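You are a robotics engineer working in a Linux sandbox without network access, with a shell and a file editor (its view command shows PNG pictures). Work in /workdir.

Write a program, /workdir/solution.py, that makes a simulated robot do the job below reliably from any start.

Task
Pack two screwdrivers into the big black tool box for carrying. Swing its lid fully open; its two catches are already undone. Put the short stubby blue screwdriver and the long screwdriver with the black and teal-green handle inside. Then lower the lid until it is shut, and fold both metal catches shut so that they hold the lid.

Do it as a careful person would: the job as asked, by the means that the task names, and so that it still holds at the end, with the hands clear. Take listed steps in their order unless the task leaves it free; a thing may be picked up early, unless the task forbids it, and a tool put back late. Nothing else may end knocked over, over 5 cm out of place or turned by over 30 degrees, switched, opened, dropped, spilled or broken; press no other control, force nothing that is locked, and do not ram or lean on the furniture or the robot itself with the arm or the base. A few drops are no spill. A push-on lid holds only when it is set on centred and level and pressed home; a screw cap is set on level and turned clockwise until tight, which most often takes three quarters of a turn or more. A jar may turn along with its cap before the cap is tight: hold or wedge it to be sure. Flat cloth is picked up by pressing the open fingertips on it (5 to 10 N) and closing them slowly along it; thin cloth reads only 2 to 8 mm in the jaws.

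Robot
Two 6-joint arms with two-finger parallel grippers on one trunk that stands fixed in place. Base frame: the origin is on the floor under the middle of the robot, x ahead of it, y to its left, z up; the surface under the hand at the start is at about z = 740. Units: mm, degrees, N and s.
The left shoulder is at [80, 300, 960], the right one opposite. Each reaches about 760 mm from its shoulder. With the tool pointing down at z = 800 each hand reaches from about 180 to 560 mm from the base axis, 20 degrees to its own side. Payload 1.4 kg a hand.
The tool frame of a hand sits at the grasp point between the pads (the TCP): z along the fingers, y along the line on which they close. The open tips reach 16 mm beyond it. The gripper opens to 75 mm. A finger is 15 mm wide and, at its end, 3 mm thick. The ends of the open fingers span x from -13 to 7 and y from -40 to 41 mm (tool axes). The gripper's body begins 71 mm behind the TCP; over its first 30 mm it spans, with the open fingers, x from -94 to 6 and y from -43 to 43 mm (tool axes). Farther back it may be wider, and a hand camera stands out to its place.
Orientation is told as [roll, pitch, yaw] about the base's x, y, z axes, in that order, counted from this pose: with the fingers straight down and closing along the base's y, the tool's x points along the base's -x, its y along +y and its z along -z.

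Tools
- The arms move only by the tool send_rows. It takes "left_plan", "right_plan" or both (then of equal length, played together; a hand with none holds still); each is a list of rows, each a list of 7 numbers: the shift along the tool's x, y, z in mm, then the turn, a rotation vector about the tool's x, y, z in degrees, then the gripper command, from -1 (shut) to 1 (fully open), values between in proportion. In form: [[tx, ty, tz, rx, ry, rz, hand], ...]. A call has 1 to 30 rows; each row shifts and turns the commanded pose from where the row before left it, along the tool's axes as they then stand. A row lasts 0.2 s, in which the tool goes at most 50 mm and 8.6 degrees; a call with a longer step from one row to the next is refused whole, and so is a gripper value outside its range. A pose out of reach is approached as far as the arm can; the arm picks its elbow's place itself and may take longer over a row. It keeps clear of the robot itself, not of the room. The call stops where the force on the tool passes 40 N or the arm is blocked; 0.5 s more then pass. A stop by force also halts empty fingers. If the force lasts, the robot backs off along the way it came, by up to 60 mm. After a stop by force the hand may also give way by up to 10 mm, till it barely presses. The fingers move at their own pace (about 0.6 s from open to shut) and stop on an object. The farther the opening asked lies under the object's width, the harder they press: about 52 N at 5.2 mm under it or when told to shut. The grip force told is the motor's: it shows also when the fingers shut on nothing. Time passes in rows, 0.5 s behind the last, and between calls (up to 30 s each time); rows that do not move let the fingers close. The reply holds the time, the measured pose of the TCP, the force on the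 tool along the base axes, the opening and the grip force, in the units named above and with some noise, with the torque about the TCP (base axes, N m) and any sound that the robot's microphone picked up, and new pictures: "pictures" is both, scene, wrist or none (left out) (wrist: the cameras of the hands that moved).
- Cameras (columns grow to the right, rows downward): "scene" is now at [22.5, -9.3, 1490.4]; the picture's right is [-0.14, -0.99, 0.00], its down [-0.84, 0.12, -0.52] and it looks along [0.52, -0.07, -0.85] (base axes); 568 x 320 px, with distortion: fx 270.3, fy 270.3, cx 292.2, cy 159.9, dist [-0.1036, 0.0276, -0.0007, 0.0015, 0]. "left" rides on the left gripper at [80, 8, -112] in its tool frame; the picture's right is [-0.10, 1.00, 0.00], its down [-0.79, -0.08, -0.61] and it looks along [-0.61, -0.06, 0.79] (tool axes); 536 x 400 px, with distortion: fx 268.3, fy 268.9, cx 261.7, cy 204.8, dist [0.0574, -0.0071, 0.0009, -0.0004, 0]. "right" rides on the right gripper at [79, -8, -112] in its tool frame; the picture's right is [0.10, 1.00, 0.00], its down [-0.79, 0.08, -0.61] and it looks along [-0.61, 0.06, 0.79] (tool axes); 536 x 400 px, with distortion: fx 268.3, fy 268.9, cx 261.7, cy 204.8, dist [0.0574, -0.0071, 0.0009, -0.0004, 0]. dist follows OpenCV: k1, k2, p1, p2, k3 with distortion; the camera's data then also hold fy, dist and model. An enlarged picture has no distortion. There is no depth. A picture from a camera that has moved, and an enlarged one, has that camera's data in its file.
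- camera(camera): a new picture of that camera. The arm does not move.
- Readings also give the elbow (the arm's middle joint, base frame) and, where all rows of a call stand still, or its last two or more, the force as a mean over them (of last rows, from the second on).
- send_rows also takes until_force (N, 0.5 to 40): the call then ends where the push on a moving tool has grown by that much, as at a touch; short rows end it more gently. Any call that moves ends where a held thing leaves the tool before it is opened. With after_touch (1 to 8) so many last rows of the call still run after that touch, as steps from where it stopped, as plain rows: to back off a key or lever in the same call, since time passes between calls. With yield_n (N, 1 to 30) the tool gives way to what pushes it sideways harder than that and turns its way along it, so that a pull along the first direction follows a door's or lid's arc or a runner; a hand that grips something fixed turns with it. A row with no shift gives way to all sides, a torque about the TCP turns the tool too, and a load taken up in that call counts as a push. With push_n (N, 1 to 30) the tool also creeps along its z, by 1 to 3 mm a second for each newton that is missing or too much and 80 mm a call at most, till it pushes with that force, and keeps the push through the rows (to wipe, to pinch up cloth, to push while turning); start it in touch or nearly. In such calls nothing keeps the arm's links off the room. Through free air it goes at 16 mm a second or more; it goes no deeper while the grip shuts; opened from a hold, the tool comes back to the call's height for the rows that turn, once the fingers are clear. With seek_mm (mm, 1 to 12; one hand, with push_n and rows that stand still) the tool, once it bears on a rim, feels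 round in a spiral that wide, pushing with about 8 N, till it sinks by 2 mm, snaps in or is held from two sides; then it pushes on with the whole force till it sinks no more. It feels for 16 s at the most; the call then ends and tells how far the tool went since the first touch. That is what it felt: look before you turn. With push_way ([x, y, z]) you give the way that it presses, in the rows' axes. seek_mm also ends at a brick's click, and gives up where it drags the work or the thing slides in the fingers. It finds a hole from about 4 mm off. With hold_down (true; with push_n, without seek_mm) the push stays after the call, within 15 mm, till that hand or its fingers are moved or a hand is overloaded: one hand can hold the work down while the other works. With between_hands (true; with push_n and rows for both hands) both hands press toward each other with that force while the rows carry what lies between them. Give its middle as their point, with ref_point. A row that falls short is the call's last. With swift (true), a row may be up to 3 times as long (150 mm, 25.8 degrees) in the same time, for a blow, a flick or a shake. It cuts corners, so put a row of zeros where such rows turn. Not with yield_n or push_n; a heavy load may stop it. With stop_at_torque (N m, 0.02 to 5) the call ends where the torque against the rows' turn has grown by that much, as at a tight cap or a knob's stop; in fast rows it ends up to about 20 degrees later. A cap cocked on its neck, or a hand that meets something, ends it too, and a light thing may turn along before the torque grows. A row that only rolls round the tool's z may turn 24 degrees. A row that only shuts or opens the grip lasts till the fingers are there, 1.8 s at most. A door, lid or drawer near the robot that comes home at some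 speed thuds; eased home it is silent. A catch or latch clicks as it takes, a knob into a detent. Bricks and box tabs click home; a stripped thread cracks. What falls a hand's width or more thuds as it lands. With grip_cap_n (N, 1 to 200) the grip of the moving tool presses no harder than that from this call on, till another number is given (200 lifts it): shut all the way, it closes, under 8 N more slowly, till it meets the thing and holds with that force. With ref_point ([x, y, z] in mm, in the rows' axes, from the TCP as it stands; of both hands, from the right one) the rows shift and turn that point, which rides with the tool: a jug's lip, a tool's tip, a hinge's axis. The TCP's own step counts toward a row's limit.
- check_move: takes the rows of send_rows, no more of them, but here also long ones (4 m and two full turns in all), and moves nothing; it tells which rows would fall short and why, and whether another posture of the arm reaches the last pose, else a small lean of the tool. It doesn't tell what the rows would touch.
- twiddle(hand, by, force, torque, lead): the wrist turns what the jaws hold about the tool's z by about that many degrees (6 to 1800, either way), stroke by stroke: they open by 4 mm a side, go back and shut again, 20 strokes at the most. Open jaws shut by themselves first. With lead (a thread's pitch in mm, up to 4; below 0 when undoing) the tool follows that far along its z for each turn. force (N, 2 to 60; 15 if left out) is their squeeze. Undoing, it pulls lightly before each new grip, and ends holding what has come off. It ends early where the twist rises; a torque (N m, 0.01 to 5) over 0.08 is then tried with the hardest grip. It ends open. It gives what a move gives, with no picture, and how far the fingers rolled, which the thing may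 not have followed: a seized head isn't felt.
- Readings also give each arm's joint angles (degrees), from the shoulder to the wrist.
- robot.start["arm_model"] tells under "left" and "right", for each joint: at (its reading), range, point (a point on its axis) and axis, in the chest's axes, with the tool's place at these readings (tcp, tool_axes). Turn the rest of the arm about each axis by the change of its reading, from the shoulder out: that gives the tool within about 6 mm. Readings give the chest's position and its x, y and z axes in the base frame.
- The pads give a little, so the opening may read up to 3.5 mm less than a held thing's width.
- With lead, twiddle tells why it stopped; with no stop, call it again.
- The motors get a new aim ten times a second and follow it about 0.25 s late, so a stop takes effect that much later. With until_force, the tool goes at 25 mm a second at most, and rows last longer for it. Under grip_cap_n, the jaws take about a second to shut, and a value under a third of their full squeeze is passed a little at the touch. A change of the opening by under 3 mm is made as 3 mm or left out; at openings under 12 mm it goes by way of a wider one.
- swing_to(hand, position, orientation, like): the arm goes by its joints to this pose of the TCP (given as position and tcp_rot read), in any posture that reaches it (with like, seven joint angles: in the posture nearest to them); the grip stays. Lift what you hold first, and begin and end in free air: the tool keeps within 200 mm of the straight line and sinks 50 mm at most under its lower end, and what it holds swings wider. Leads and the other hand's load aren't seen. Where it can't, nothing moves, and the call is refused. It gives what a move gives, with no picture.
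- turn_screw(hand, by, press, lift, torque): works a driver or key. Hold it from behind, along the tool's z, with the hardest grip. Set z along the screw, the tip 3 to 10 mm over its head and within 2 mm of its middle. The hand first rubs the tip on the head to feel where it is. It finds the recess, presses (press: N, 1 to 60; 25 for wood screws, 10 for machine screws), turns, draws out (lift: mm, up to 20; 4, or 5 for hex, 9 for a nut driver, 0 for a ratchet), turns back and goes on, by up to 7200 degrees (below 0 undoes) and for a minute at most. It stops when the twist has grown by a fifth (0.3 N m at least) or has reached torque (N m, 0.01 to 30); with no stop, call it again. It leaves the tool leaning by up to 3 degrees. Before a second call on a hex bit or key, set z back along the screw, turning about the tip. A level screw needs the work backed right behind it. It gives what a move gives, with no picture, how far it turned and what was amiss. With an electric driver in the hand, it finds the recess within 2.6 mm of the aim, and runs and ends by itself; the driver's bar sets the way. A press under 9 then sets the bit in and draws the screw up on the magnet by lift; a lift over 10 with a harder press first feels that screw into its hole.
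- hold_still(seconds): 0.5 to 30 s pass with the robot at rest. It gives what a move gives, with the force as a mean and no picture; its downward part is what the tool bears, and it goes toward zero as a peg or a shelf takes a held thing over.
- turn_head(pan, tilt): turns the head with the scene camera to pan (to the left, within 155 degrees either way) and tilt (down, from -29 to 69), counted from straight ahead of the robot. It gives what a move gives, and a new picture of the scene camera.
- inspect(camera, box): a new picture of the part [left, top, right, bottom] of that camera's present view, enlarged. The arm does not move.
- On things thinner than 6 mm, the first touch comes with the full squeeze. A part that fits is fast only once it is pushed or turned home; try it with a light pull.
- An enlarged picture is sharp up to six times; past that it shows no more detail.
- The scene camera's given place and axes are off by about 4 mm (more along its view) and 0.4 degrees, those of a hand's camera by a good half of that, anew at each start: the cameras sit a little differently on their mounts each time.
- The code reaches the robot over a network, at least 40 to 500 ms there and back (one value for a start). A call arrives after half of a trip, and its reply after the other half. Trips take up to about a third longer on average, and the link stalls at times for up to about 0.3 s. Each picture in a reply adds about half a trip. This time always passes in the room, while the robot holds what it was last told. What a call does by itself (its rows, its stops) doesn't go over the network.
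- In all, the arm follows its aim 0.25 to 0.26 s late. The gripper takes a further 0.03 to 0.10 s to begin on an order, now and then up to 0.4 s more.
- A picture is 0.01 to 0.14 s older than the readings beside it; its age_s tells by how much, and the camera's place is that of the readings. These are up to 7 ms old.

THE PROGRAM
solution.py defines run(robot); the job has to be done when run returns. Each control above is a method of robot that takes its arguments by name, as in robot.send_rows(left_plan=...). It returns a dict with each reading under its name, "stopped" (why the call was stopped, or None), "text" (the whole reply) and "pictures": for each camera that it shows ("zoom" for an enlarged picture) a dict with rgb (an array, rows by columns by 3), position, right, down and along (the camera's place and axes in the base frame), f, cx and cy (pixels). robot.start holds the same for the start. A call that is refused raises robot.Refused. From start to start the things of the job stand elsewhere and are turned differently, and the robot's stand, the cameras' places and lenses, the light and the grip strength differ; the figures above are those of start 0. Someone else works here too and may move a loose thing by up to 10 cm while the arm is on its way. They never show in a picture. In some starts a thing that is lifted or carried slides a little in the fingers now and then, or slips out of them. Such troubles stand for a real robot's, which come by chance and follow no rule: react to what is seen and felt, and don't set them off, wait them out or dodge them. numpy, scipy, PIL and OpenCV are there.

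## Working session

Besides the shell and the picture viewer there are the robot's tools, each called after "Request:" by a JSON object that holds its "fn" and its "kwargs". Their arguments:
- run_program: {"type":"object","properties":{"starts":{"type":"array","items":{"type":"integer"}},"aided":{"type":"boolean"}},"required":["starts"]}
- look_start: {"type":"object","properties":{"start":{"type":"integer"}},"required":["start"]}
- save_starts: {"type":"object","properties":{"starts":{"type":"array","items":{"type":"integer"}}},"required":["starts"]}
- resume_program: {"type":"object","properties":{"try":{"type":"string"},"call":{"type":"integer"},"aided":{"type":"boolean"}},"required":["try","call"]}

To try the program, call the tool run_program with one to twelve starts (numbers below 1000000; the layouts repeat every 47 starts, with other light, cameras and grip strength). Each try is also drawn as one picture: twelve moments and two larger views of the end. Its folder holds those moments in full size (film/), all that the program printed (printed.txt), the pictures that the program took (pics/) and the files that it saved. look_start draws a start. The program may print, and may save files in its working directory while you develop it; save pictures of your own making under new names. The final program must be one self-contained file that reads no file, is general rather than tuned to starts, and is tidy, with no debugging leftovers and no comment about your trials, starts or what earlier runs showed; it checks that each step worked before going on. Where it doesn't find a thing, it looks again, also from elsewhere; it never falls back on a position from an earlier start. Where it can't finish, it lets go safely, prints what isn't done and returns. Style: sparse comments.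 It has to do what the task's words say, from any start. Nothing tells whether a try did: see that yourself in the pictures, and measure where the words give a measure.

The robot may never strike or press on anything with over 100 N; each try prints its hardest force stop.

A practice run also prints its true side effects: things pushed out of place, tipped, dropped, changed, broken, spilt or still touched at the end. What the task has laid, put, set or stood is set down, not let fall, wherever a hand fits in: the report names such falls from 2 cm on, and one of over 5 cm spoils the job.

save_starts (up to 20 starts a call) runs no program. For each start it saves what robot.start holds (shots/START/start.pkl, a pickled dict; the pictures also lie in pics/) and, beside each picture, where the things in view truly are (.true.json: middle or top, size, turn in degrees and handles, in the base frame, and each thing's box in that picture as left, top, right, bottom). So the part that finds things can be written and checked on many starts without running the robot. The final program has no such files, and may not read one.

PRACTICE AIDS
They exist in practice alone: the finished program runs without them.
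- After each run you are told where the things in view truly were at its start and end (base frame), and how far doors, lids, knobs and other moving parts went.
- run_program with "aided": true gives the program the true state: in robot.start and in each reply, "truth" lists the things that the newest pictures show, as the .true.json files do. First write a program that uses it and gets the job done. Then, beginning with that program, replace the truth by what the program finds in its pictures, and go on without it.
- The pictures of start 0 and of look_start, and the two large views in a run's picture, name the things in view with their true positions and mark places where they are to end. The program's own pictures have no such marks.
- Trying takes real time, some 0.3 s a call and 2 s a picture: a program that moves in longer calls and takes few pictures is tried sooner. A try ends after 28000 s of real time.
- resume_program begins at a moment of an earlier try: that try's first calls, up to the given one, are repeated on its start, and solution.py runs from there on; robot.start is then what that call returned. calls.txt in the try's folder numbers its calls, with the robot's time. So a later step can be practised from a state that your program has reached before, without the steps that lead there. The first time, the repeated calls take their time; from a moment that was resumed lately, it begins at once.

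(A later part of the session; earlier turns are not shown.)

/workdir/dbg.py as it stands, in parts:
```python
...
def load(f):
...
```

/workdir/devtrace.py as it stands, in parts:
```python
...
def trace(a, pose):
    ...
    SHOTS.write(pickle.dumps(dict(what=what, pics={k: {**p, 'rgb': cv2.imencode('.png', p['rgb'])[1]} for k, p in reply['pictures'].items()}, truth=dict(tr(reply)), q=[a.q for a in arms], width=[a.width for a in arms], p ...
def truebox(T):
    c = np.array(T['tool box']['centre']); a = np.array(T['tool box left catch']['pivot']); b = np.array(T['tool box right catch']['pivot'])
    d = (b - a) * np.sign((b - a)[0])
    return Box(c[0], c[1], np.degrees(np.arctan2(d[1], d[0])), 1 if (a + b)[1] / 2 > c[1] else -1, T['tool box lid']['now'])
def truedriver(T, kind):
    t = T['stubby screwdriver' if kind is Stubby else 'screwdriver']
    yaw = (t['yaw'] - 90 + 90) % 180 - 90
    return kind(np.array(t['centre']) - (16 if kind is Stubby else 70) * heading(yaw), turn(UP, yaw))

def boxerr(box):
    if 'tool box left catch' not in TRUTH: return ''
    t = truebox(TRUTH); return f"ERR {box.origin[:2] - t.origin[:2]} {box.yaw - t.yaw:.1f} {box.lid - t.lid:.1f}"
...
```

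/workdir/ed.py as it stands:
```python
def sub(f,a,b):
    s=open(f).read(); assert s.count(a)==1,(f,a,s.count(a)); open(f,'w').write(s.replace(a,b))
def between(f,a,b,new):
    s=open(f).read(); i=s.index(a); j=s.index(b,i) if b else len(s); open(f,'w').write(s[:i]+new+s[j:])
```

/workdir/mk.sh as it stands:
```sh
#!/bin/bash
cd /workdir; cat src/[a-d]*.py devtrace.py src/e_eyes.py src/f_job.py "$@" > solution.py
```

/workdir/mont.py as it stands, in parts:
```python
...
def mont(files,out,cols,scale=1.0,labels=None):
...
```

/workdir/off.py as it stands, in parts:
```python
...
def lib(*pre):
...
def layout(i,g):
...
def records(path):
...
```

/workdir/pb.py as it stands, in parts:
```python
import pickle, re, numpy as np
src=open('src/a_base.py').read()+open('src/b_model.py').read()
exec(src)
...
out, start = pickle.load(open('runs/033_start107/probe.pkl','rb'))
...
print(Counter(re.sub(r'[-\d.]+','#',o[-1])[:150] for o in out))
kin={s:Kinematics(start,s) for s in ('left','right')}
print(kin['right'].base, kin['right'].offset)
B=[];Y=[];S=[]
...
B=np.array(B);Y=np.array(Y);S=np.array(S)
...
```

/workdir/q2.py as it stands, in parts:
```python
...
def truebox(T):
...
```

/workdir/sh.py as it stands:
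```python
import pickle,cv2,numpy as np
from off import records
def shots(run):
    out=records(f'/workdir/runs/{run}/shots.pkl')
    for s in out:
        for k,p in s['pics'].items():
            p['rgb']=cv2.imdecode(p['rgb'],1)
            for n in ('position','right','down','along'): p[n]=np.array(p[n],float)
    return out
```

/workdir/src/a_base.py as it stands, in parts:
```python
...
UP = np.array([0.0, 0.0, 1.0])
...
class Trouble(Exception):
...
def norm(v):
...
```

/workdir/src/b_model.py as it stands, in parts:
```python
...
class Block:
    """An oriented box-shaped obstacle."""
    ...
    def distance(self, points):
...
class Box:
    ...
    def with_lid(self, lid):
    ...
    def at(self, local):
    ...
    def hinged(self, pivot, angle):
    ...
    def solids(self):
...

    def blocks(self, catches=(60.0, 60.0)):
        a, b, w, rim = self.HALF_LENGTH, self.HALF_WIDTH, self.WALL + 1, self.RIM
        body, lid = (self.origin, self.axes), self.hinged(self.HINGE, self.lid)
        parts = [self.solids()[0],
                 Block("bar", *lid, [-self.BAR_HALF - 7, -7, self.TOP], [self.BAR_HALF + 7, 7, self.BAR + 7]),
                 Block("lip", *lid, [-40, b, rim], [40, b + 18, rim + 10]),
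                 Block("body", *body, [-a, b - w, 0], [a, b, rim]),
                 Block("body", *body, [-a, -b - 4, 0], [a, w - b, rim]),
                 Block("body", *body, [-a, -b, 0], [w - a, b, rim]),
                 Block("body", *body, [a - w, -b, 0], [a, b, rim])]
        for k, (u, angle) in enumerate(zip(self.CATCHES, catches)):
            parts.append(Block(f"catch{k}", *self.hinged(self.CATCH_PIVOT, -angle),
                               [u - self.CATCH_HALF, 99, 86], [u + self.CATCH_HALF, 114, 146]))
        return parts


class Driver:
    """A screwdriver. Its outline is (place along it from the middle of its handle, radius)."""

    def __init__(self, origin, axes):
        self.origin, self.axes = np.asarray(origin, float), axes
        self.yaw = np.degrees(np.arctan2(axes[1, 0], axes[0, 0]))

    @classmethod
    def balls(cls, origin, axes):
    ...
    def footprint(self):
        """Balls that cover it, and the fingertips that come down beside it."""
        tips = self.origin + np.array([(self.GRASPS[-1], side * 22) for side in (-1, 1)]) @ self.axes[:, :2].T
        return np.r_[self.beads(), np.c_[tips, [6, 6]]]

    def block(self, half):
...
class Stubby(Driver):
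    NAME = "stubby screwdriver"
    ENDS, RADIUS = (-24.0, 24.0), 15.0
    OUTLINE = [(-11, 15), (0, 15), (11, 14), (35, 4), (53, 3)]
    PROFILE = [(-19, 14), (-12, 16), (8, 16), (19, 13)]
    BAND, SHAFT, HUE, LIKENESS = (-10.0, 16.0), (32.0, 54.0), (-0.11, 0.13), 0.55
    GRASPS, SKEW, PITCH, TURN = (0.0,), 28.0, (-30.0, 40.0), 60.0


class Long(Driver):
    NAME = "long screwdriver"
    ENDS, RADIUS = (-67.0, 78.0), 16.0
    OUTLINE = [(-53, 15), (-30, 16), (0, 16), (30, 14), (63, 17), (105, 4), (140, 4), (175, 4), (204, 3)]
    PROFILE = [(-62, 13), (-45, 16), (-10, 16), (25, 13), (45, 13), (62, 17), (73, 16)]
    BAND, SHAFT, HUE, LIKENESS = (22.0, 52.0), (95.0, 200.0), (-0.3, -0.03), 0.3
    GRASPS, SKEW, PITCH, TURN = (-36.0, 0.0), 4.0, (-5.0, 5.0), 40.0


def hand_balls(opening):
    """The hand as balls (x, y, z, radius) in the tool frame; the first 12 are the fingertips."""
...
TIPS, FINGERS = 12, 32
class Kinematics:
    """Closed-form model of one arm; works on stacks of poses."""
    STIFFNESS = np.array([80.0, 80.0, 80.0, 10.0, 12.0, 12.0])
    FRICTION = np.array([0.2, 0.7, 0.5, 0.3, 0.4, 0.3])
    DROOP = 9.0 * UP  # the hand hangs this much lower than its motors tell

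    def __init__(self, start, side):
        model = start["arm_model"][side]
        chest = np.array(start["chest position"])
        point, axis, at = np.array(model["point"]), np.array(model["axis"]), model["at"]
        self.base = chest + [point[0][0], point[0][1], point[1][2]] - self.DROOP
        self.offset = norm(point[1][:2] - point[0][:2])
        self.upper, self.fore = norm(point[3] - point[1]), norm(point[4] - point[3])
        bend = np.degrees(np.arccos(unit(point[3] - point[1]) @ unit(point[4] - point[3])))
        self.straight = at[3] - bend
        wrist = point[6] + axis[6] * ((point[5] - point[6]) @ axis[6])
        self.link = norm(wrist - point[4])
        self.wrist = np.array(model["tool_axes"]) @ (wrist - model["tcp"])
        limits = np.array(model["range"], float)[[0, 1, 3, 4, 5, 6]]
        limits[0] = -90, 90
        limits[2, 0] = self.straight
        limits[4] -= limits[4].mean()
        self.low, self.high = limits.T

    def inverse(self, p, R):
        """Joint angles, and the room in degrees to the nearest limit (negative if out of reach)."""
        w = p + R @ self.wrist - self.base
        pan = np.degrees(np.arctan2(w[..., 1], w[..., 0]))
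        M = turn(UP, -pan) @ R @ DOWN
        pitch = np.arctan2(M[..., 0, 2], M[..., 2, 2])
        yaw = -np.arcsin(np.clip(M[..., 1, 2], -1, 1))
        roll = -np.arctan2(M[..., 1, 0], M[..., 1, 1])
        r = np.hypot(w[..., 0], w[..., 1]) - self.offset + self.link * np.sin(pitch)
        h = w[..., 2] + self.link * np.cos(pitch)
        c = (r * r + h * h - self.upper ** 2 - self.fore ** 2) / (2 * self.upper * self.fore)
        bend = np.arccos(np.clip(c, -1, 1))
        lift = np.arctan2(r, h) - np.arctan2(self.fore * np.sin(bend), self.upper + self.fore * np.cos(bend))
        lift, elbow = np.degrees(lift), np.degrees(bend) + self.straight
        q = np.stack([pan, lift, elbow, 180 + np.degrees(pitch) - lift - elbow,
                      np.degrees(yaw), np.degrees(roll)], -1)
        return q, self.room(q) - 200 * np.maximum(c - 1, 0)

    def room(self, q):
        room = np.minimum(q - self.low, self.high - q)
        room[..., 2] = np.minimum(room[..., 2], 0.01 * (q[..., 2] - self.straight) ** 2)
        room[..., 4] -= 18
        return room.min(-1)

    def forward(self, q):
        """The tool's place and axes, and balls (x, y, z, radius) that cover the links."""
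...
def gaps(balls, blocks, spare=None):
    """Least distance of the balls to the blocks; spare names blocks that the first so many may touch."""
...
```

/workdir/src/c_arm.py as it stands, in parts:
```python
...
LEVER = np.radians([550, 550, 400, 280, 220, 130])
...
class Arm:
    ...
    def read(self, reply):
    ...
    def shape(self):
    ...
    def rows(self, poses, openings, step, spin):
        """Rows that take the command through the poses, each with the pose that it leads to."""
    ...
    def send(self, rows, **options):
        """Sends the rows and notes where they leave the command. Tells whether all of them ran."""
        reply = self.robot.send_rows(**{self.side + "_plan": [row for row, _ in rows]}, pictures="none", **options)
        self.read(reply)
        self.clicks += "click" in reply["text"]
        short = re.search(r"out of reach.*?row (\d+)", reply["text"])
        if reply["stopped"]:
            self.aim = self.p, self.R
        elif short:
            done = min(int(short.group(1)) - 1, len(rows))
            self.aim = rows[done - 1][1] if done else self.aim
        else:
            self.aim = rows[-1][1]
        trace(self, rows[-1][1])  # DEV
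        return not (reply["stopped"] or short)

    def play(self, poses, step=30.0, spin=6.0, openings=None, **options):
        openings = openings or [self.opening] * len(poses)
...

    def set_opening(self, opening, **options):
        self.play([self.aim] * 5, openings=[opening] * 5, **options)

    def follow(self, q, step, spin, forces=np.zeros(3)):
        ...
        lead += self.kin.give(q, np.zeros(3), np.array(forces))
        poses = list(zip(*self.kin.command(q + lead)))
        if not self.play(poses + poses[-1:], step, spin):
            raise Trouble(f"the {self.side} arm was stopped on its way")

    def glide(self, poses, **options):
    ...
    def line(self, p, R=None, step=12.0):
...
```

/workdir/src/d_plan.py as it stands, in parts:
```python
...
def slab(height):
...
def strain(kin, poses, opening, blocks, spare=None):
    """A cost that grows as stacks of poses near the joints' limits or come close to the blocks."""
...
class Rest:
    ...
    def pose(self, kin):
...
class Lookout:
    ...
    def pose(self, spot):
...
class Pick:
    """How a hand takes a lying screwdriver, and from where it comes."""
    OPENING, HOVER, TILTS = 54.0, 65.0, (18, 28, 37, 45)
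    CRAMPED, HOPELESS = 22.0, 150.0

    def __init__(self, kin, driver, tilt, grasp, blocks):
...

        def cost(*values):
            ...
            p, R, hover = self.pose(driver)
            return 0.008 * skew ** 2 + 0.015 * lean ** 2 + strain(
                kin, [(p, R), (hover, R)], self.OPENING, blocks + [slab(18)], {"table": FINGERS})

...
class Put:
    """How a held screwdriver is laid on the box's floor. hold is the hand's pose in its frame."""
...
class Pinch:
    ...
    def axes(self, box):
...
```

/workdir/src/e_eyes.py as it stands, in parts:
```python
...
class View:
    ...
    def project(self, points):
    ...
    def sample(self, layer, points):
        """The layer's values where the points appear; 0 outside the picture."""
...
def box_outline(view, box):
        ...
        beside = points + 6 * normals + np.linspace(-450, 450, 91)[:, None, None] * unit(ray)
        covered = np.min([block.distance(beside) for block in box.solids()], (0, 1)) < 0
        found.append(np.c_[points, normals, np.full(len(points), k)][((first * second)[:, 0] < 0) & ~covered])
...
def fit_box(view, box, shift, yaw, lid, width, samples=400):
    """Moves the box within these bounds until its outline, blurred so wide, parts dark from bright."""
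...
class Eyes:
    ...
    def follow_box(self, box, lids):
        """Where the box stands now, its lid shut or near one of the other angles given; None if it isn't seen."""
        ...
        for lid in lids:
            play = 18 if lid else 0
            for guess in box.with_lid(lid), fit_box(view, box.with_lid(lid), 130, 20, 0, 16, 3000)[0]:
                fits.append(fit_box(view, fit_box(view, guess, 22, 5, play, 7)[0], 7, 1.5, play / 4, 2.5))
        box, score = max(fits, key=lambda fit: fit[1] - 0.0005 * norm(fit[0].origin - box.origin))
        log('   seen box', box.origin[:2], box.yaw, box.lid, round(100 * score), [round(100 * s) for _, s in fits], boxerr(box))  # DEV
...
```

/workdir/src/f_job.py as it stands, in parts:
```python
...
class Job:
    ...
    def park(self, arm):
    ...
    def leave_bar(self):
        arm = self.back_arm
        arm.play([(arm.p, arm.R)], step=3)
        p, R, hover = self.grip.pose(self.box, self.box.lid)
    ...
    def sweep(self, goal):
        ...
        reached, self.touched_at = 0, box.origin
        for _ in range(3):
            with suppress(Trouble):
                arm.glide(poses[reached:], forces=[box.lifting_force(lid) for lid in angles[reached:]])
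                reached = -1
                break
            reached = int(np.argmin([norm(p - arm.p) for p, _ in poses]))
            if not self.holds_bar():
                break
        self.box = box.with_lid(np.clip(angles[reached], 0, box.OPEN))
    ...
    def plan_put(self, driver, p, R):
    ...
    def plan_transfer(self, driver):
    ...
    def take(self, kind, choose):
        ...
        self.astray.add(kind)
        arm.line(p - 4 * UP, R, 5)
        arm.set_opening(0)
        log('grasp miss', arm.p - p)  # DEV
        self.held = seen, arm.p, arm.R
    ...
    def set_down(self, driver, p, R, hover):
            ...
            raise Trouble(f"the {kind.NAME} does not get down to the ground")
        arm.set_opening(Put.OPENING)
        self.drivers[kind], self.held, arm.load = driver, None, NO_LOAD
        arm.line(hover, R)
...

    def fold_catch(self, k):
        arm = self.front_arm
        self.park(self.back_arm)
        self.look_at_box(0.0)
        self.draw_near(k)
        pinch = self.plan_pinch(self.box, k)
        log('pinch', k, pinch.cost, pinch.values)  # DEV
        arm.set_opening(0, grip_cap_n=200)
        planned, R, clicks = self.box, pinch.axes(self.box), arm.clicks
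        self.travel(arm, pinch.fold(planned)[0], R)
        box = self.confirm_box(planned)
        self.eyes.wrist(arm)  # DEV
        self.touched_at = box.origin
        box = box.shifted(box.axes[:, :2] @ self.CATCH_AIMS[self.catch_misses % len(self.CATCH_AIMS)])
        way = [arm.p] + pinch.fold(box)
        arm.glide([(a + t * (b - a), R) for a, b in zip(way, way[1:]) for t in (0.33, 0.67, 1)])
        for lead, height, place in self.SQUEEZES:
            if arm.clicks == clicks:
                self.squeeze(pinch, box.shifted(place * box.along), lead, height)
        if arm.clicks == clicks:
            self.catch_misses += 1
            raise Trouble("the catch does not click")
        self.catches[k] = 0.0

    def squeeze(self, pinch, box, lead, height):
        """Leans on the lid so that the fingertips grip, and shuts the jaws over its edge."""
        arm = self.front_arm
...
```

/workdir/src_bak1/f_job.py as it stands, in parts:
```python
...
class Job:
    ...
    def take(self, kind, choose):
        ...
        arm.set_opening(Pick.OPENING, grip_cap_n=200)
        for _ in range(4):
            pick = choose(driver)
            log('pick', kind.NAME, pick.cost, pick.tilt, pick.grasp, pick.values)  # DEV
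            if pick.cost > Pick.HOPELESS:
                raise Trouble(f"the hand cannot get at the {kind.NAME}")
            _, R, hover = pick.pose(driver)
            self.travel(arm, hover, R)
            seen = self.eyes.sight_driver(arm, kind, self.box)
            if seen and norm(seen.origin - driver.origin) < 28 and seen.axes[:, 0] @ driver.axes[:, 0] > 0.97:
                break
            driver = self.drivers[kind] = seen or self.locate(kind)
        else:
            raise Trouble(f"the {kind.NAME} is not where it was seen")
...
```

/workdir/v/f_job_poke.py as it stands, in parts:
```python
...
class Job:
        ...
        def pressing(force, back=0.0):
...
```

```bash
cd /workdir && cat > pb2.py <<'EOF'
exec(open('pb.py').read().split("n=len(hand")[0])
n=len(hand_balls(54))
Bm=B[:,n-1:n].copy(); Bm[...,1]=np.abs(Bm[...,1])
def gap(v):
    a,za,ya,b,wb,zb=v
    blocks=[Block('a',np.zeros(3),np.eye(3),[-200,-ya,0],[a,ya,za]),Block('b',np.zeros(3),np.eye(3),[-200,300-wb,0],[b,300+wb,zb])]
    return gaps(Bm,blocks)
for v in [(158,844,470,105,60,990),(160,848,480,110,70,1000)]:
    g=gap(v); print(v, np.sort(g[Y])[-15:], np.sort(g[~Y])[:30])
g=gap((158,844,470,105,60,990))
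for i in np.argsort(g+1e3*Y)[:12]: print(out[i][0], out[i][1], B[i,n-1], B[i,n], out[i][3], g[i])
EOF
OMP_NUM_THREADS=1 python pb2.py; cat off.py | head -60; grep "seen box" runs/031_start106/log.txt | head -40
```

```text
Counter({'every row is in reach': 809, "right hand would fall short: row # (row #: the arm would meet the robot's body; short by # mm and # degrees; no clear posture reaches the last pose fr": 60, "left hand would fall short: row # (row #: the arm would meet the robot's body; short by # mm and # degrees; no clear posture reaches the last pose fro": 29, "right hand would fall short: row # (row #: the arm would meet the robot's body; short by # mm and # degrees; another posture of the arm reaches the la": 2})
[  60. -300.  951.] 20.000249998437518
0.10111111111111111
(158, 844, 470, 105, 60, 990) [-5. -5. -4. -4. -2. -1. -1.  0.  4.  4.  8. 11. 13. 16. 28.] [-23. -21. -17. -16. -16. -16. -12. -12. -12. -11. -11. -10.  -5.  -5.  -5.  -5.  -4.  -4.  -4.  -4.  -3.  -2.  -2.  -1.  -1.  -0.  -0.  -0.  -0.   0.]
(160, 848, 480, 110, 70, 1000) [-11. -11. -10.  -7.  -6.  -5.  -5.  -4.  -1.   2.   3.   3.   5.   5.  24.] [-31. -28. -27. -25. -22. -22. -21. -21. -21. -17. -17. -16. -12. -12. -12.  -9.  -8.  -8.  -8.  -8.  -7.  -7.  -6.  -6.  -6.  -6.  -6.  -5.  -5.  -4.]
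right [ 237. -277.  967.] [ 106. -341.  991.   24.] [ 140. -281. 1110.   36.] [ 13. -61. 146.  47.  -0. -23.] -23.172937747819862
left [208. 267. 934.] [ 96. 363. 944.  24.] [ 169.  378. 1060.   36.] [ 36. -28. 144.  71. -55.  65.] -20.679834893814984
left [212. 180. 931.] [ 96. 245. 997.  24.] [ 170.  186. 1098.   36.] [-46. -34. 139.  48.  12. -10.] -16.824945580629674
left [235. 323. 856.] [113. 248. 893.  24.] [202. 229. 996.  36.] [-27. -20. 155.  36.  45. -37.] -16.412866237588872
left [216. 325. 793.] [113. 345. 899.  24.] [231. 318. 964.  36.] [  6.  -9. 157.  23.  -2.  18.] -15.817987874998721
right [ 240. -415.  940.] [ 109. -368.  989.   24.] [ 190. -375. 1099.   36.] [-30. -39. 142.  41.   1. -16.] -15.55793618981934
right [ 235. -345.  825.] [ 117. -346.  914.   24.] [ 219. -289.  987.   36.] [  4. -21. 159.  23. -16. -18.] -12.330826136527321
left [226. 251. 961.] [  83.  243. 1002.   24.] [ 157.  199. 1110.   36.] [-46. -36. 136.  61.  38. -29.] -11.800595991779574
right [ 227. -273.  839.] [ 117. -351.  901.   24.] [ 196. -306. 1005.   36.] [ -3. -33. 160.  30.  20. -31.] -11.676499742007309
right [ 219. -155.  900.] [ 118. -247.  958.   24.] [ 119. -135. 1038.   36.] [ 70. -26. 149.  32. -36.  -5.] -11.173209656526808
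right [ 205. -401.  863.] [  73. -373.  926.   24.] [ 136. -464. 1008.   36.] [-65. -14. 147.  42.  39. -28.] -10.690981775794285
right [ 202. -314.  941.] [  95. -231. 1002.   24.] [ 149. -305. 1104.   36.] [ -3. -53. 143.  60. -11.  39.] -9.51609911256002
import pickle,json,numpy as np,glob
def lib(*pre):
    g={'trace':lambda *a:None,'shot':lambda *a:None,'log':lambda *a:None}
    src=''.join(open(f).read() for f in sorted(glob.glob('/workdir/src/*.py')) if not pre or f.split('/')[-1][0] in pre)
    exec(compile(src,'sol','exec'),g); return g
from dbg import truth
def layout(i,g):
    import os
    if not os.path.exists(f'/workdir/shots/{i}'): i%=47
    T=truth(i); s=pickle.load(open(f'/workdir/shots/{i}/start.pkl','rb'))
    c=np.array(T['tool box']['centre']);a=np.array(T['tool box left catch']['pivot']);b=np.array(T['tool box right catch']['pivot'])
    d=b-a
    if d[0]<0:d=-d
    yaw=np.degrees(np.arctan2(d[1],d[0]));side=1 if (a+b)[1]/2>c[1] else -1
    box=g['Box'](c[0],c[1],yaw,side)
    st=np.array(T['stubby screwdriver']['centre']);lo=np.array(T['screwdriver']['centre'])
    comp=g['Block']('computer',np.array([st[0]-131,st[1]-396,740]),g['turn']([0,0,1],-5.),[-192,-145,0],[192,145,364])
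    return s,box,st,lo,comp
def records(path):
    f=open(path,'rb');out=[]
    while True:
        try: out.append(pickle.load(f))
        except EOFError: return out
   seen box [613.3  31.2] 1.6 0.0 31 [31, 31, 16, 18] ERR [-9.7  0.2] 0.3 0.0
   seen box [612.9  15.2] -4.1 0.0 33 [33, 33] ERR [-10.1 -15.8] -5.4 0.0
   seen box [613.8  16.7] -3.8 0.0 32 [32, 32, 23, 16] ERR [ -9.2 -14.3] -5.1 0.0
   seen box [612.7  15.4] -4.1 0.0 33 [33, 33] ERR [-10.3 -15.6] -5.4 0.0
   seen box [608.1  35.1] 0.6 95.3 48 [48, 48] ERR [-17.9   3.1] 0.3 -1.2
   seen box [608.5  36.1] 0.9 103.0 45 [45, 45] ERR [-18.5   3.1] 0.7 -2.0
   seen box [607.9  36.6] 1.2 102.3 44 [26, 34, 44, 44] ERR [-19.1   3.6] 0.9 -2.7
   seen box [608.   36.2] 1.1 102.5 44 [25, 25, 44, 44] ERR [-19.    3.2] 0.9 -2.5
   seen box [608.2  36. ] 1.1 102.7 44 [25, 25, 44, 44] ERR [-18.8   3. ] 0.9 -2.3
   seen box [608.4  35.6] 1.3 102.7 43 [43, 43] ERR [-18.6   2.6] 1.0 -2.3
   seen box [615.1  37.1] 1.2 103.1 39 [39, 39] ERR [-11.9   4.1] 0.9 -1.9
   seen box [615.2  36.4] 1.2 103.4 40 [32, 31, 40, 40] ERR [-11.8   3.4] 0.9 -1.6
   seen box [615.2  36.8] 1.2 103.1 40 [32, 32, 40, 40] ERR [-11.8   3.8] 0.9 -1.9
   seen box [607.8  36.1] 1.2 102.4 43 [43, 43] ERR [-19.2   3.1] 1.0 -2.6
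   seen box [615.3  36.2] 1.2 103.4 39 [39, 39] ERR [-11.7   3.2] 0.9 -1.6
   seen box [615.1  35.3] 1.2 103.9 38 [23, 23, 38, 38] ERR [-11.9   2.3] 0.9 -1.1
   seen box [608.   35.9] 1.1 102.7 44 [44, 44] ERR [-19.    2.9] 0.8 -2.3
   seen box [616.1  17.2] -5.3 0.0 33 [32, 33, 23, 23] ERR [-10.9 -15.8] -5.5 0.0
   seen box [617.3  32. ] 0.2 0.0 34 [34, 34] ERR [-9.7 -1. ] -0.0 0.0
   seen box [617.   32.1] 0.3 0.0 34 [34, 34] ERR [-10.   -0.9] 0.0 0.0
   seen box [616.2  33. ] 0.2 0.0 37 [37, 37] ERR [-10.8   0. ] -0.1 0.0
   seen box [617.1  34.4] 0.1 0.0 37 [37, 37] ERR [-9.9 -0.6] 0.1 0.0
   seen box [617.1  38.3] -0.5 0.0 39 [39, 39] ERR [-8.9 -0.7] 0.0 0.0
   seen box [616.5  38.2] -0.4 0.0 37 [37, 37] ERR [-9.5 -0.8] 0.1 0.0
   seen box [617.   40.5] -0.8 0.0 37 [37, 37] ERR [-9.  -0.5] 0.3 0.0
   seen box [616.3  40.3] -0.8 0.0 36 [36, 36] ERR [-9.7 -0.7] 0.2 0.0
   seen box [617.   45.9] -1.3 0.0 37 [37, 37] ERR [-11.    0.9] 0.2 0.0
   seen box [616.9  45.6] -1.3 0.0 36 [36, 36] ERR [-11.1   0.6] 0.3 0.0
   seen box [617.4  52.4] -2.0 0.0 37 [37, 37] ERR [-10.6   0.4] 0.4 0.0
   seen box [616.7  52.3] -2.0 0.0 34 [34, 34] ERR [-11.3   0.3] 0.3 0.0
   seen box [616.9  53.5] -2.3 0.0 36 [36, 36] ERR [-11.1   0.5] 0.3 0.0
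   seen box [616.6  53.4] -2.2 0.0 34 [34, 34] ERR [-11.4   0.4] 0.4 0.0
   seen box [617.1  56.2] -2.6 0.0 34 [34, 34] ERR [-10.9   0.2] 0.3 0.0
   seen box [617.   56.2] -2.5 0.0 34 [34, 34] ERR [-11.    0.2] 0.4 0.0
```

```bash
cd /workdir && cat wm.py be.py; python - <<'EOF'
from off import *
R=records('runs/031_start106/shots.pkl')
print([(i,r['what']) for i,r in enumerate(R)][:40])
EOF
```

```text
import sys
from sh import *
from mont import mont
# wm.py run what cols scale idx...
run,what,cols,sc=sys.argv[1],sys.argv[2],int(sys.argv[3]),float(sys.argv[4])
S=[(i,s) for i,s in enumerate(shots(run)) if s['what'] in what.split(',')]
if len(sys.argv)>5: S=[S[int(k)] for k in sys.argv[5:]]
print([i for i,s in S])
mont([list(s['pics'].values())[0]['rgb'][...,::-1].copy() for i,s in S],'m.png',cols,sc,[i for i,s in S])
import re,sys,glob,numpy as np
np.set_printoptions(precision=1,suppress=True,linewidth=200)
for d in sys.argv[1:]:
    E={0:[],1:[]}; D=[]
    for l in open(d+'/log.txt'):
        m=re.search(r'seen box \[.*?\] (\S+) (\S+) (\d+) .*ERR \[\s*(\S+)\s+(\S+)\s*\] (\S+) (\S+)',l)
        if m: v=list(map(float,m.groups())); E[int(v[1]>50)].append(v[2:])
        m=re.search(r'^located.*ERR \[\s*(\S+)\s+(\S+)',l)
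        if m: D.append(list(map(float,m.groups())))
    print(d[5:],'shut',np.median(E[0],0)[:4],np.ptp(E[0],axis=0)[1:3],'open',np.median(E[1],0),np.ptp(E[1],axis=0)[1:3],'drv',*np.array(D[:2]))
[(0, 'right'), (1, 'scene'), (2, 'zoom'), (3, 'zoom'), (4, 'zoom'), (5, 'zoom'), (6, 'zoom'), (7, 'zoom'), (8, 'zoom'), (9, 'left'), (10, 'zoom'), (11, 'zoom'), (12, 'zoom'), (13, 'zoom'), (14, 'zoom'), (15, 'right'), (16, 'right'), (17, 'zoom'), (18, 'zoom'), (19, 'right'), (20, 'right'), (21, 'zoom'), (22, 'zoom'), (23, 'right'), (24, 'right'), (25, 'zoom'), (26, 'zoom'), (27, 'right'), (28, 'right'), (29, 'zoom'), (30, 'zoom'), (31, 'left'), (32, 'zoom'), (33, 'zoom'), (34, 'zoom'), (35, 'right'), (36, 'right'), (37, 'zoom'), (38, 'zoom'), (39, 'right')]
```

```bash
cd /workdir && cat sh.py; cat > ov.py <<'EOF'
import sys
from sh import *
from mont import mont
# ov.py run idx...: refit box in these shots, draw truth (green) and fit (red)
S=shots(sys.argv[1]); ims=[]
for i in map(int,sys.argv[2:]):
    s=S[i]; v=view(s); t=truebox(s['truth'])
    b,sc=g['fit_box'](v,g['fit_box'](v,t,22,5,18 if t.lid>5 else 0,7)[0],7,1.5,4.5 if t.lid>5 else 0,2.5)
    print(i,b.origin-t.origin,b.yaw-t.yaw,b.lid-t.lid,sc)
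    im=np.clip(255*(v.rgb/255)**0.6,0,255).astype(np.uint8)[...,::-1].copy()
    im[v.open==0]//=2
    for bb,c in (t,(0,255,0)),(b,(0,0,255)):
        for p in v.project(g['box_outline'](v,bb)[0]): cv2.circle(im,tuple(map(int,p)),1,c,-1)
    ims.append(im)
mont(ims,'m.png',2,1.0,sys.argv[2:])
EOF
```

```text
import pickle,cv2,numpy as np
from off import records
def shots(run):
    out=records(f'/workdir/runs/{run}/shots.pkl')
    for s in out:
        for k,p in s['pics'].items():
            p['rgb']=cv2.imdecode(p['rgb'],1)
            for n in ('position','right','down','along'): p[n]=np.array(p[n],float)
    return out
```

```bash
cd /workdir && cat >> sh.py <<'EOF'
import off
g=off.lib()
_d=open('/workdir/devtrace.py').read(); exec(_d[_d.index('def truebox'):_d.index('def boxerr')],g)
truebox,truedriver=g['truebox'],g['truedriver']
_start=pickle.load(open('/workdir/shots/0/start.pkl','rb'))
KIN=[g['Kinematics'](_start,s) for s in ('left','right')]
def view(s):
    balls=np.concatenate([k.balls(q,g['hand_balls'](w)) for k,q,w in zip(KIN,s['q'],s['width'])])
    return g['View'](s['pics'][s['what']],balls+[0,0,0,12] if s['what'] in('zoom','scene') else ())
EOF
OMP_NUM_THREADS=1 python ov.py 031_start106 6 8 11 17
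```

```text
6 [-10.74329125 -16.13933529   0.        ] -5.597604311346003 0.0 0.32517650065483983
8 [-10.4132481  -15.71975352   0.        ] -5.398418949335349 0.0 0.32491021392909625
11 [-18.7201229    3.06990902   0.        ] 0.5898908944783969 -1.9405954790265696 0.4511710626995144
17 [-18.63621989   2.60298913   0.        ] 1.0228580031296295 -2.3255467424035032 0.4264451563358307
```

View /workdir/m.png

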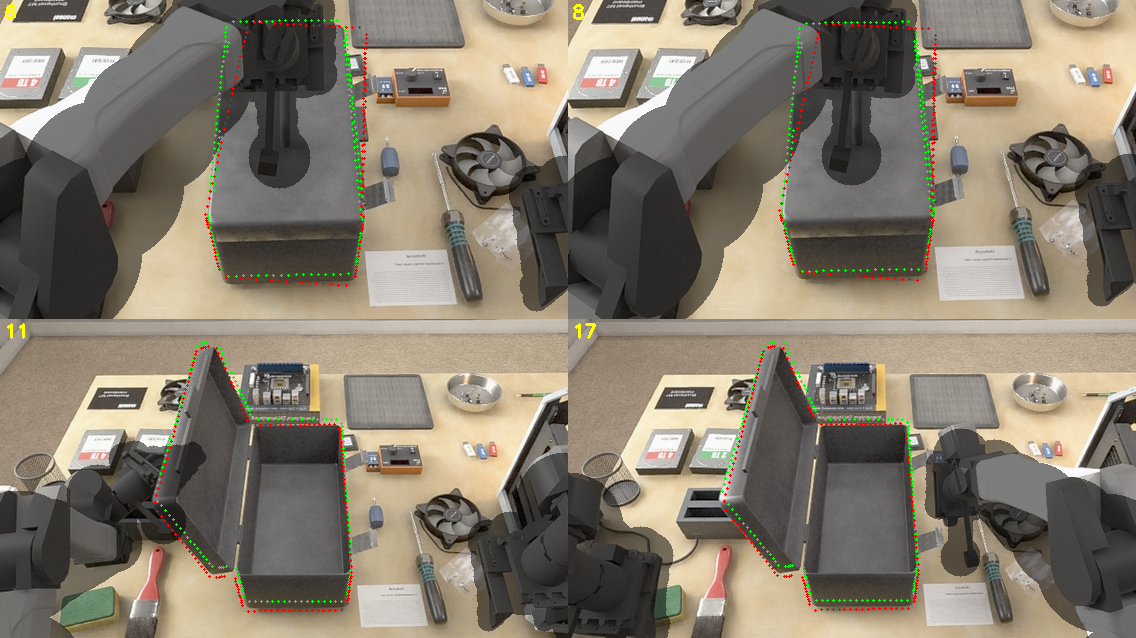

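```bash
cd /workdir && python be.py runs/029* runs/030* runs/031* 2>&1 | cut -c1-170
```

```text
029_start94 shut [31.5  3.5  2.2  0.1] [1.5 1.3] open [54.   5.2  3.   0.4  0. ] [3.3 2.1] drv [ 8.6 -0.4] [ 8.2 -1.1]
029_start95 shut [27.5 -2.7 -4.2  0.5] [3.1 1.6] open [43.  -6.  -2.4  1.9 -2.3] [1.4 3.7] drv [-0.5 -1.2] [ 1.9 -0.1]
029_start96 shut [34.  -7.4  9.   0.8] [1.2 0.2] open [38.  -8.2  8.7  0.9  0. ] [1.5 0.6] drv [-7.1 10. ] [-3.6  8.9]
029_start97 shut [34.   3.2 -0.9  0.2] [2.3 1.6] open [55.   3.  -2.9  0.2  0. ] [1.8 1.2] drv [ 5.9 -2.8] [ 6.  -2.3]
030_start100 shut [34.  15.3 -1.2 -0.3] [4.3 2.1] open [59.5 13.8  3.2  0.6  0. ] [0.7 0.9] drv [15.7 -1.8] [16.5 -1.4]
030_start101 shut [38.5  6.7  0.8  0.3] [1.8 1.6] open [61.   3.7  1.1  0.4  0. ] [1.8 0.7] drv [8.1 3.3] [9.5 2.7]
030_start102 shut [33.   4.7 -0.4 -0.5] [2.  1.3] open [50.   4.9  0.6 -0.4  0. ] [6.3 0.7] drv [ 8.  -3.4] [ 5.6 -2.2]
030_start96 shut [34.  -7.5  9.3  0.8] [1.5 0.6] open [37.  -8.2  8.9  0.8  0. ] [2.5 1.1] drv [-7.2 10.1] [-3.4  9.1]
030_start98 shut [43.5  4.2 -3.1  0.3] [1.5 7.4] open [62.   0.8 -5.8  0.  -0.4] [2.3 1.4] drv [ 3.4 -3. ] [ 5.8 -1.7]
030_start99 shut [42.   3.1 -1.8 -0.7] [1.5 6.5] open [56.  -0.5 -3.1 -0.6  0. ] [2.4 0.8] drv [-0.7  0.6] [0.6 3. ]
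031_start103 shut [33.5  0.9  6.9  0.8] [1.6 6.4] open [58.   1.5  3.9  0.3  0. ] [1.  1.5] drv [3.6 5.1] [4.8 3.9]
031_start104 shut [42.  -3.3 -2.7  0.6] [0.9 1. ] open [61.  -4.3 -4.6  0.1 -0.4] [4.5 1.1] drv [-2.6 -2.1] [-0.  -1.6]
031_start105 shut [41.5 -4.5  2.5 -0.8] [0.2 1.4] open [55.5 -6.7  1.8 -0.3 -0.4] [5.9 1. ] drv [-7.1  6.7] [-4.8  8.9]
031_start106 shut [ 34.  -10.3  -0.5   0.2] [ 2.5 16.7] open [ 43.  -18.5   3.1   0.9  -2. ] [7.5 1.8] drv [-12.2   1.1] [-8.   1.1]
031_start107 shut [42.  -5.3 -6.8 -0.8] [1.6 4.1] open [57.  -6.7 -7.1 -0.4 -0.4] [2.  1.9] drv [-7.  -3.1] [-6.  -0.8]
031_start108 shut [36.5  3.3  3.  -0.2] [3.3 9.1] open [54.5  2.2  5.7  0.6 -0.8] [1.8 1.4] drv [3.  4.2] [4.5 4.9]
031_start109 shut [ 33.5 -15.7  -4.5  -0. ] [0.3 2.6] open [ 53.5 -15.9  -5.1   0.3  -1.2] [8.8 4.2] drv [-14.7  -1. ] [-11.5  -0.9]
031_start110 shut [46.   2.8  0.2  0.1] [0.8 1.3] open [62.   1.4 -2.3  0.1  0. ] [1.5 0.6] drv [ 3.9 -1. ] [ 5.4 -1. ]
```

```bash
cd /workdir && cp -r src src_bak2 && python - <<'EOF'
from ed import *
m='src/b_model.py'
sub(m,'''    DROOP = 9.0 * UP  # the hand hangs this much lower than its motors tell
''','''    DROOP = 9.0 * UP  # the hand hangs this much lower than its motors tell
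    CAMERA = hand_balls(0)[-1]
''')
sub(m,'''        self.low, self.high = limits.T
''','''        self.low, self.high = limits.T
        self.mount = [Block("stand", self.base, np.eye(3), [-200, -780, -900], [100, 780, -105]),
                      Block("shoulder", self.base, np.eye(3), [-200, -50, -900], [42, 50, 45])]
''')
sub(m,'''        return q, self.room(q) - 200 * np.maximum(c - 1, 0)

    def room(self, q):
        room = np.minimum(q - self.low, self.high - q)
        room[..., 2] = np.minimum(room[..., 2], 0.01 * (q[..., 2] - self.straight) ** 2)
        room[..., 4] -= 18
        return room.min(-1)
''','''        return q, self.room(q, (p, R)) - 200 * np.maximum(c - 1, 0)

    def room(self, q, pose=None):
        """Degrees to the nearest limit; the robot's own body counts as a limit for the hand's camera."""
        room = np.minimum(q - self.low, self.high - q)
        room[..., 2] = np.minimum(room[..., 2], 0.01 * (q[..., 2] - self.straight) ** 2)
        room[..., 4] -= 18
        p, R = pose or self.forward(q)[:2]
        clear = np.min([block.distance(p + R @ self.CAMERA[:3]) for block in self.mount], 0) - self.CAMERA[3]
        return np.minimum(room.min(-1), clear / 2)
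''')
sub(m,'GRASPS, SKEW, PITCH, TURN = (0.0,), 28.0','GRASPS, SKEW, PITCH, TURN = (0.0,), 28.0')
sub(m,'(-36.0, 0.0), 4.0','(0.0, -36.0, 32.0), 4.0')
sub(m,'(self.GRASPS[-1], side * 22)','(0, side * 22)')
p='src/d_plan.py'
sub(p,'54.0, 65.0, (18, 28, 37, 45)','54.0, 65.0, (0, 9, 18, 28, 37, 45)')
sub(p,'''            return 0.008 * skew ** 2 + 0.015 * lean ** 2 + strain(
                kin, [(p, R), (hover, R)], self.OPENING, blocks + [slab(18)], {"table": FINGERS})''','''            return (0.008 * skew ** 2 + 0.015 * lean ** 2 + 0.1 * max(18 - tilt, 0) + 0.1 * max(grasp, 0)
                    + strain(kin, [(p, R), (hover, R)], self.OPENING, blocks + [slab(18)], {"table": FINGERS}))''')
c='src/c_arm.py'
between(c,'''        short = re.search''','''    def play(''','''        short = "out of reach" in reply["text"]
        self.aim = (self.p, self.R) if reply["stopped"] or short else rows[-1][1]
        trace(self, rows[-1][1])  # DEV
        if short:
            self.anchor()
        return not (reply["stopped"] or short)

    def anchor(self):
        """Makes the robot's command the measured pose again."""
        position, orientation, like = (self.reply[self.side + name]
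                                       for name in ("_position", "_tcp_rot", "_joint angles"))
        with suppress(self.robot.Refused):
            self.robot.swing_to(hand=self.side, position=position, orientation=orientation, like=like)

''')
sub(c,'''        self.play([self.aim] * 5, openings=[opening] * 5, **options)
''','''        for _ in range(3):
            if self.play([self.aim] * 5, openings=[opening] * 5, **options):
                break

    def relax(self):
        """Takes the command back to where the hand is, so that it stops pressing."""
        self.play([(self.p, self.R)], step=6)
''')
sub(c,'''        if not self.play(poses + poses[-1:], step, spin):
            raise Trouble(f"the {self.side} arm was stopped on its way")
''','''        for _ in range(4):
            if self.play(poses + poses[-1:], step, spin):
                return
            if self.reply["stopped"] and not (self.opening and "left the tool" in self.reply["stopped"]):
                break
            away = np.linalg.norm((q - self.q) * LEVER, axis=1)
            if away[-1] < 15:
                return
            passed = min(away.argmin() + 1, len(q) - 1)
            q, poses = q[passed:], poses[passed:]
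        raise Trouble(f"the {self.side} arm was stopped on its way")
''')
sub('src/a_base.py','import re\n','')
j='src/f_job.py'
sub(j,'arm.play([(arm.p, arm.R)], step=3)','arm.relax()')
sub(j,'''        arm.line(p - 4 * UP, R, 5)
''','''        arm.line(p - 4 * UP, R, 5)
        arm.relax()
''')
sub(j,'''        arm.set_opening(Put.OPENING)
''','''        arm.relax()
        arm.set_opening(Put.OPENING)
''')
sub(j,'''    def fold_catch(self, k):
        arm = self.front_arm
        self.park(self.back_arm)
''','''    def fold_catch(self, k):
        clicks = self.front_arm.clicks
        try:
            if self.catches[k]:
                self.press_catch(k, clicks)
        finally:
            if self.front_arm.clicks > clicks:
                self.catches[k] = 0.0
        if self.catches[k]:
            self.catch_misses += 1
            raise Trouble("the catch does not click")

    def press_catch(self, k, clicks):
        arm = self.front_arm
        self.park(self.back_arm)
''')
sub(j,'planned, R, clicks = self.box, pinch.axes(self.box), arm.clicks','planned, R = self.box, pinch.axes(self.box)')
sub(j,'''        if arm.clicks == clicks:
            self.catch_misses += 1
            raise Trouble("the catch does not click")
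        self.catches[k] = 0.0

    def squeeze''','''
    def squeeze''')
e='src/e_eyes.py'
sub(e,'covered = np.min([block.distance(beside) for block in box.solids()], (0, 1)) < 0','covered = np.min([block.distance(beside) for block in box.solids() + box.fittings()], (0, 1)) < 0')
between(m,'    def blocks(self','class Driver','''    def fittings(self, catches=(CATCH_OPEN, CATCH_OPEN)):
        b, rim, lid = self.HALF_WIDTH, self.RIM, self.hinged(self.HINGE, self.lid)
        parts = [Block("bar", *lid, [-self.BAR_HALF - 7, -7, self.TOP], [self.BAR_HALF + 7, 7, self.BAR + 7]),
                 Block("lip", *lid, [-40, b, rim], [40, b + 18, rim + 10])]
        for k, (u, angle) in enumerate(zip(self.CATCHES, catches)):
            parts.append(Block(f"catch{k}", *self.hinged(self.CATCH_PIVOT, -angle),
                               [u - self.CATCH_HALF, 99, 86], [u + self.CATCH_HALF, 114, 146]))
        return parts

    def blocks(self, catches=(CATCH_OPEN, CATCH_OPEN)):
        a, b, w, rim = self.HALF_LENGTH, self.HALF_WIDTH, self.WALL + 1, self.RIM
        walls = [([-a, b - w, 0], [a, b, rim]), ([-a, -b - 4, 0], [a, w - b, rim]),
                 ([-a, -b, 0], [w - a, b, rim]), ([a - w, -b, 0], [a, b, rim])]
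        body = [Block("body", self.origin, self.axes, *wall) for wall in walls]
        return self.solids()[:1] + body + self.fittings(catches)


''')
EOF
OMP_NUM_THREADS=1 python ov.py 031_start106 6 8 11 17 30 32
```

```text
6 [-10.33271098  -0.1357159    0.        ] 0.25601067657308985 0.0 0.37614241305817947
8 [-9.87129552 -1.02152168  0.        ] -0.005924055174188814 0.0 0.35789925245929965
11 [-18.60157017   2.61350489   0.        ] 0.6789694482237634 -1.7857326552106372 0.438618820737785
17 [-18.96511642   0.98566864   0.        ] 1.3765823264353214 -1.729476858556481 0.42733025550842285
30 [-19.18992596   1.7977986    0.        ] 1.1887223202227388 -1.996616045676177 0.42997547442722805
32 [-10.91909821  -0.67140433   0.        ] 0.13933692455435626 0.0 0.3846208527867273
```

```bash
cd /workdir && cat > q5.py <<'EOF'
import sys,glob
from sh import *
np.set_printoptions(precision=1,suppress=True,linewidth=200)
g['boxerr']=lambda b:''
for run in sys.argv[1:]:
    run=run.split('/')[-1]; E={0:[],1:[]}
    for i,s in enumerate(shots(run)):
        if s['what']!='zoom' or 'tool box left catch' not in s['truth']: continue
        v=view(s); t=truebox(s['truth'])
        px=v.project(t.at([[a*200,b*100,0] for a in(-1,1) for b in (-1,1)]))
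        if (px<0).any() or (px>v.rgb.shape[1::-1]).any() or 5<t.lid<90: continue
        e=g['Eyes'](None,None); e.zoom_box=lambda *a:v
        b=e.follow_box(t,(0.0,) if t.lid<5 else (105.,))
        E[int(t.lid>50)].append([i,*(b.origin-t.origin)[:2],b.yaw-t.yaw,b.lid-t.lid] if b else [i,99,99,99,99])
    for k in E:
        if not E[k]: continue
        A=np.array(E[k]); m=np.median(A,0); d=np.abs(A-m)
        print(run,k,len(A),m[1:],'max dev',d.max(0)[1:],'outl',A[(d[:,1:]>[6,5,1.5,3]).any(1)][:3].tolist() and A[(d[:,1:]>[6,5,1.5,3]).any(1)][:3].ravel(),flush=True)
EOF
export OMP_NUM_THREADS=1; (timeout 550 python q5.py runs/029* runs/030* > /tmp/a.txt &) ; timeout 550 python q5.py runs/031_start10[3-8] runs/031_start110 > /tmp/b.txt; sleep 20; cat /tmp/a.txt /tmp/b.txt
```

```text
029_start94 0 9 [3.4 2.4 0.2 0. ] max dev [1.5 5.  1.8 0. ] outl [ 6.   2.8 -2.6 -1.4  0.  29.   4.1 -2.2 -1.6  0. ]
029_start94 1 12 [5.3 3.3 0.4 0. ] max dev [1.7 3.3 0.2 1.7] outl []
029_start95 0 9 [-3.4 -3.2  0.9  0. ] max dev [2.5 0.9 0.3 0. ] outl []
029_start95 1 13 [-6.2 -3.5  1.7 -1.8] max dev [1.3 1.4 0.2 1.3] outl []
029_start96 0 3 [-7.9  9.1  1.   0. ] max dev [1.4 0.2 0.4 0. ] outl []
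029_start96 1 19 [-8.1  8.7  1.   0. ] max dev [1.1 0.3 0.1 0.4] outl []
029_start97 0 13 [ 3.9 -0.5  0.2  0. ] max dev [1.8 7.1 3.7 0. ] outl [30.   4.5  4.1  2.3  0.  37.   2.1  6.6  3.9  0. ]
029_start97 1 13 [ 3.  -3.   0.2  0. ] max dev [1.  0.6 0.2 0. ] outl []
030_start100 0 11 [15.5 -0.7 -0.2  0. ] max dev [1.8 1.8 0.5 0. ] outl []
030_start100 1 12 [13.8  3.4  0.6  0. ] max dev [0.2 0.3 0.2 0. ] outl []
030_start101 0 9 [6.3 1.4 0.3 0. ] max dev [1.  0.9 0.2 0. ] outl []
030_start101 1 13 [3.8 1.  0.4 0. ] max dev [1.6 0.4 0.2 0.2] outl []
030_start102 0 9 [ 4.6 -0.1 -0.5  0. ] max dev [1.8 1.  0.2 0. ] outl []
030_start102 1 12 [ 5.   0.6 -0.4  0. ] max dev [6.  0.5 0.3 2.4] outl []
030_start96 0 9 [-7.6  9.4  0.8  0. ] max dev [1.5 0.3 0.3 0. ] outl []
030_start96 1 12 [-8.1  9.   0.8  0. ] max dev [1.3 0.7 0.3 0.4] outl []
031_start103 0 13 [1.3 6.7 0.7 0. ] max dev [4.1 2.7 0.7 0. ] outl []
031_start103 1 13 [1.4 3.9 0.3 0. ] max dev [0.5 1.2 0.3 0.9] outl []
031_start104 0 9 [-3.3 -2.6  0.7  0. ] max dev [0.6 0.7 0.2 0. ] outl []
031_start104 1 13 [-4.2 -4.4  0.1 -0.4] max dev [3.7 1.2 0.3 0.4] outl []
031_start105 0 3 [-4.6  3.7 -0.5  0. ] max dev [0.6 0.2 0.  0. ] outl []
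031_start105 1 20 [-6.7  1.9 -0.3 -0.3] max dev [4.8 0.7 0.2 0.3] outl []
031_start106 0 22 [-10.3  -0.2   0.2   0. ] max dev [1.5 0.9 0.3 0. ] outl []
031_start106 1 13 [-18.2   2.4   1.   -1.8] max dev [6.7 1.4 0.6 0.6] outl [ 18.  -11.6   2.8   0.9  -1.4  21.  -12.    2.9   0.9  -1.3  22.  -11.8   2.9   1.   -1.4]
031_start107 0 3 [-5.3 -4.9 -0.3  0. ] max dev [0.7 4.5 1.6 0. ] outl [ 6.  -5.7 -9.4 -1.8  0. ]
031_start107 1 22 [-6.7 -7.1 -0.4 -0.3] max dev [1.4 1.2 0.2 0.3] outl []
031_start108 0 9 [ 3.3  3.2 -0.1  0. ] max dev [2.4 8.7 2.6 0. ] outl [ 6.   2.1 -5.  -2.7  0.  33.   0.8 -5.5 -2.6  0. ]
031_start108 1 14 [ 2.   5.3  0.6 -0.7] max dev [1.4 1.  0.1 0.5] outl []
031_start110 0 9 [2.4 0.1 0.1 0. ] max dev [0.8 0.7 0.4 0. ] outl []
031_start110 1 13 [ 1.4 -2.4  0.2 -0. ] max dev [0.9 0.5 0.2 0.1] outl []
```

```bash
cd /workdir && cat > q6.py <<'EOF'
from sh import *
np.set_printoptions(precision=2,suppress=True,linewidth=200)
fit=g['fit_box']
for run,idx,m in [('029_start94',(6,29),(3.4,2.4,.2)),('029_start97',(30,37),(3.9,-.5,.2)),('031_start107',(6,),(-5.3,-4.9,-.3)),('031_start108',(6,33),(3.3,3.2,-.1))]:
    S=shots(run)
    for i in idx:
        s=S[i]; v=view(s); t=truebox(s['truth']); b=g['Box'](t.x+m[0],t.y+m[1],t.yaw+m[2],t.side,t.lid)
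        a=fit(v,b,1,0.2,0,2.5); c=fit(v,fit(v,b,22,5,0,7)[0],7,1.5,0,2.5); d=fit(v,b,7,1.5,0,2.5)
        print(run,i,a[1],c[1],c[0].origin-b.origin,d[1],d[0].origin-b.origin,v.sample(v.open,g['box_outline'](v,b)[0]).mean())
EOF
OMP_NUM_THREADS=1 python q6.py
```

```text
029_start94 6 0.4008547775987265 0.401100131247541 [-0.33 -4.98  0.  ] 0.4008342482203202 [-0.69 -4.9   0.  ] 0.7171224
029_start94 29 0.38125603397687274 0.3874678620718475 [ 0.72 -4.51  0.  ] 0.3818881923991038 [ 0.45 -4.57  0.  ] 0.70147467
029_start97 30 0.31061439501307403 0.25781846170624095 [-0.47  6.07  0.  ] 0.31073248937078146 [ 0.29 -0.32  0.  ] 0.6803279
029_start97 37 0.3220830162366231 0.25152692589266545 [-1.82  7.4   0.  ] 0.322265625 [-0.01 -0.02  0.  ] 0.6681911
031_start107 6 0.39938894929288193 0.41035383219247334 [-0.36 -4.66  0.  ] 0.4093627720088749 [-0.28 -4.43  0.  ] 0.5061233
031_start108 6 0.380361884322318 0.392012106941407 [-0.4  -9.16  0.  ] 0.3811228776619312 [0.02 0.21 0.  ] 0.69924814
031_start108 33 0.3608697380511289 0.3404576040161443 [-2.62 -8.8   0.  ] 0.36217676001772175 [-0.98 -4.39  0.  ] 0.6955915
```

```bash
cd /workdir && python - <<'EOF'
from ed import *
e='src/e_eyes.py'
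sub(e,'''            play = 18 if lid else 0
''','''            play = 18 if lid else 0
            stayed, score = fit_box(view, box.with_lid(lid), 0.7, 0.15, play, 2.5)
            fits.append((stayed, score + 0.02))
''')
EOF
cat > q7.py <<'EOF'
# offline: transfer plan costs for near layouts
import sys,time
from off import *
g=lib(); np.set_printoptions(precision=1,suppress=True,linewidth=200)
class Rb: pass
for i in map(int,sys.argv[1:]):
    s,box,st,lo,comp=layout(i,g)
    rb=Rb(); rb.start=s; job=g['Job'](rb)
    job.wall=g['Block']('wall',np.zeros(3),np.eye(3),[230,-1000,0],[1300,st[1]-242,1130])
    job.box=box.with_lid(105.)
    D={g['Stubby']:g['Stubby'](st-[16,0,0],np.eye(3)),g['Long']:g['Long'](lo-70*g['heading'](4.),g['turn'](g['UP'],4.))}
    job.drivers=D; t=time.time(); o=[]
    for k,d in D.items():
        pk=job.plan_transfer(d); pt=job.plan_put(d,*pk.pose(d)[:2])
        o.append(f"x{d.origin[0]:.0f} tilt {pk.tilt} grasp {pk.grasp} pick {pk.cost:.1f} put {pt.cost:.1f}")
    print(i,box.side,box.origin[:2],*o,f"{time.time()-t:.1f}s",sep=' | ',flush=True)
EOF
export OMP_NUM_THREADS=1; python q7.py $(seq 0 2 46) > /tmp/a.txt & python q7.py $(seq 1 2 46) > /tmp/b.txt; wait; sort -n /tmp/a.txt /tmp/b.txt
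```

```text
Still running in the background as job /tmp/bash_jobs.1000/b6bf3fec3370 (pid 6458).
```

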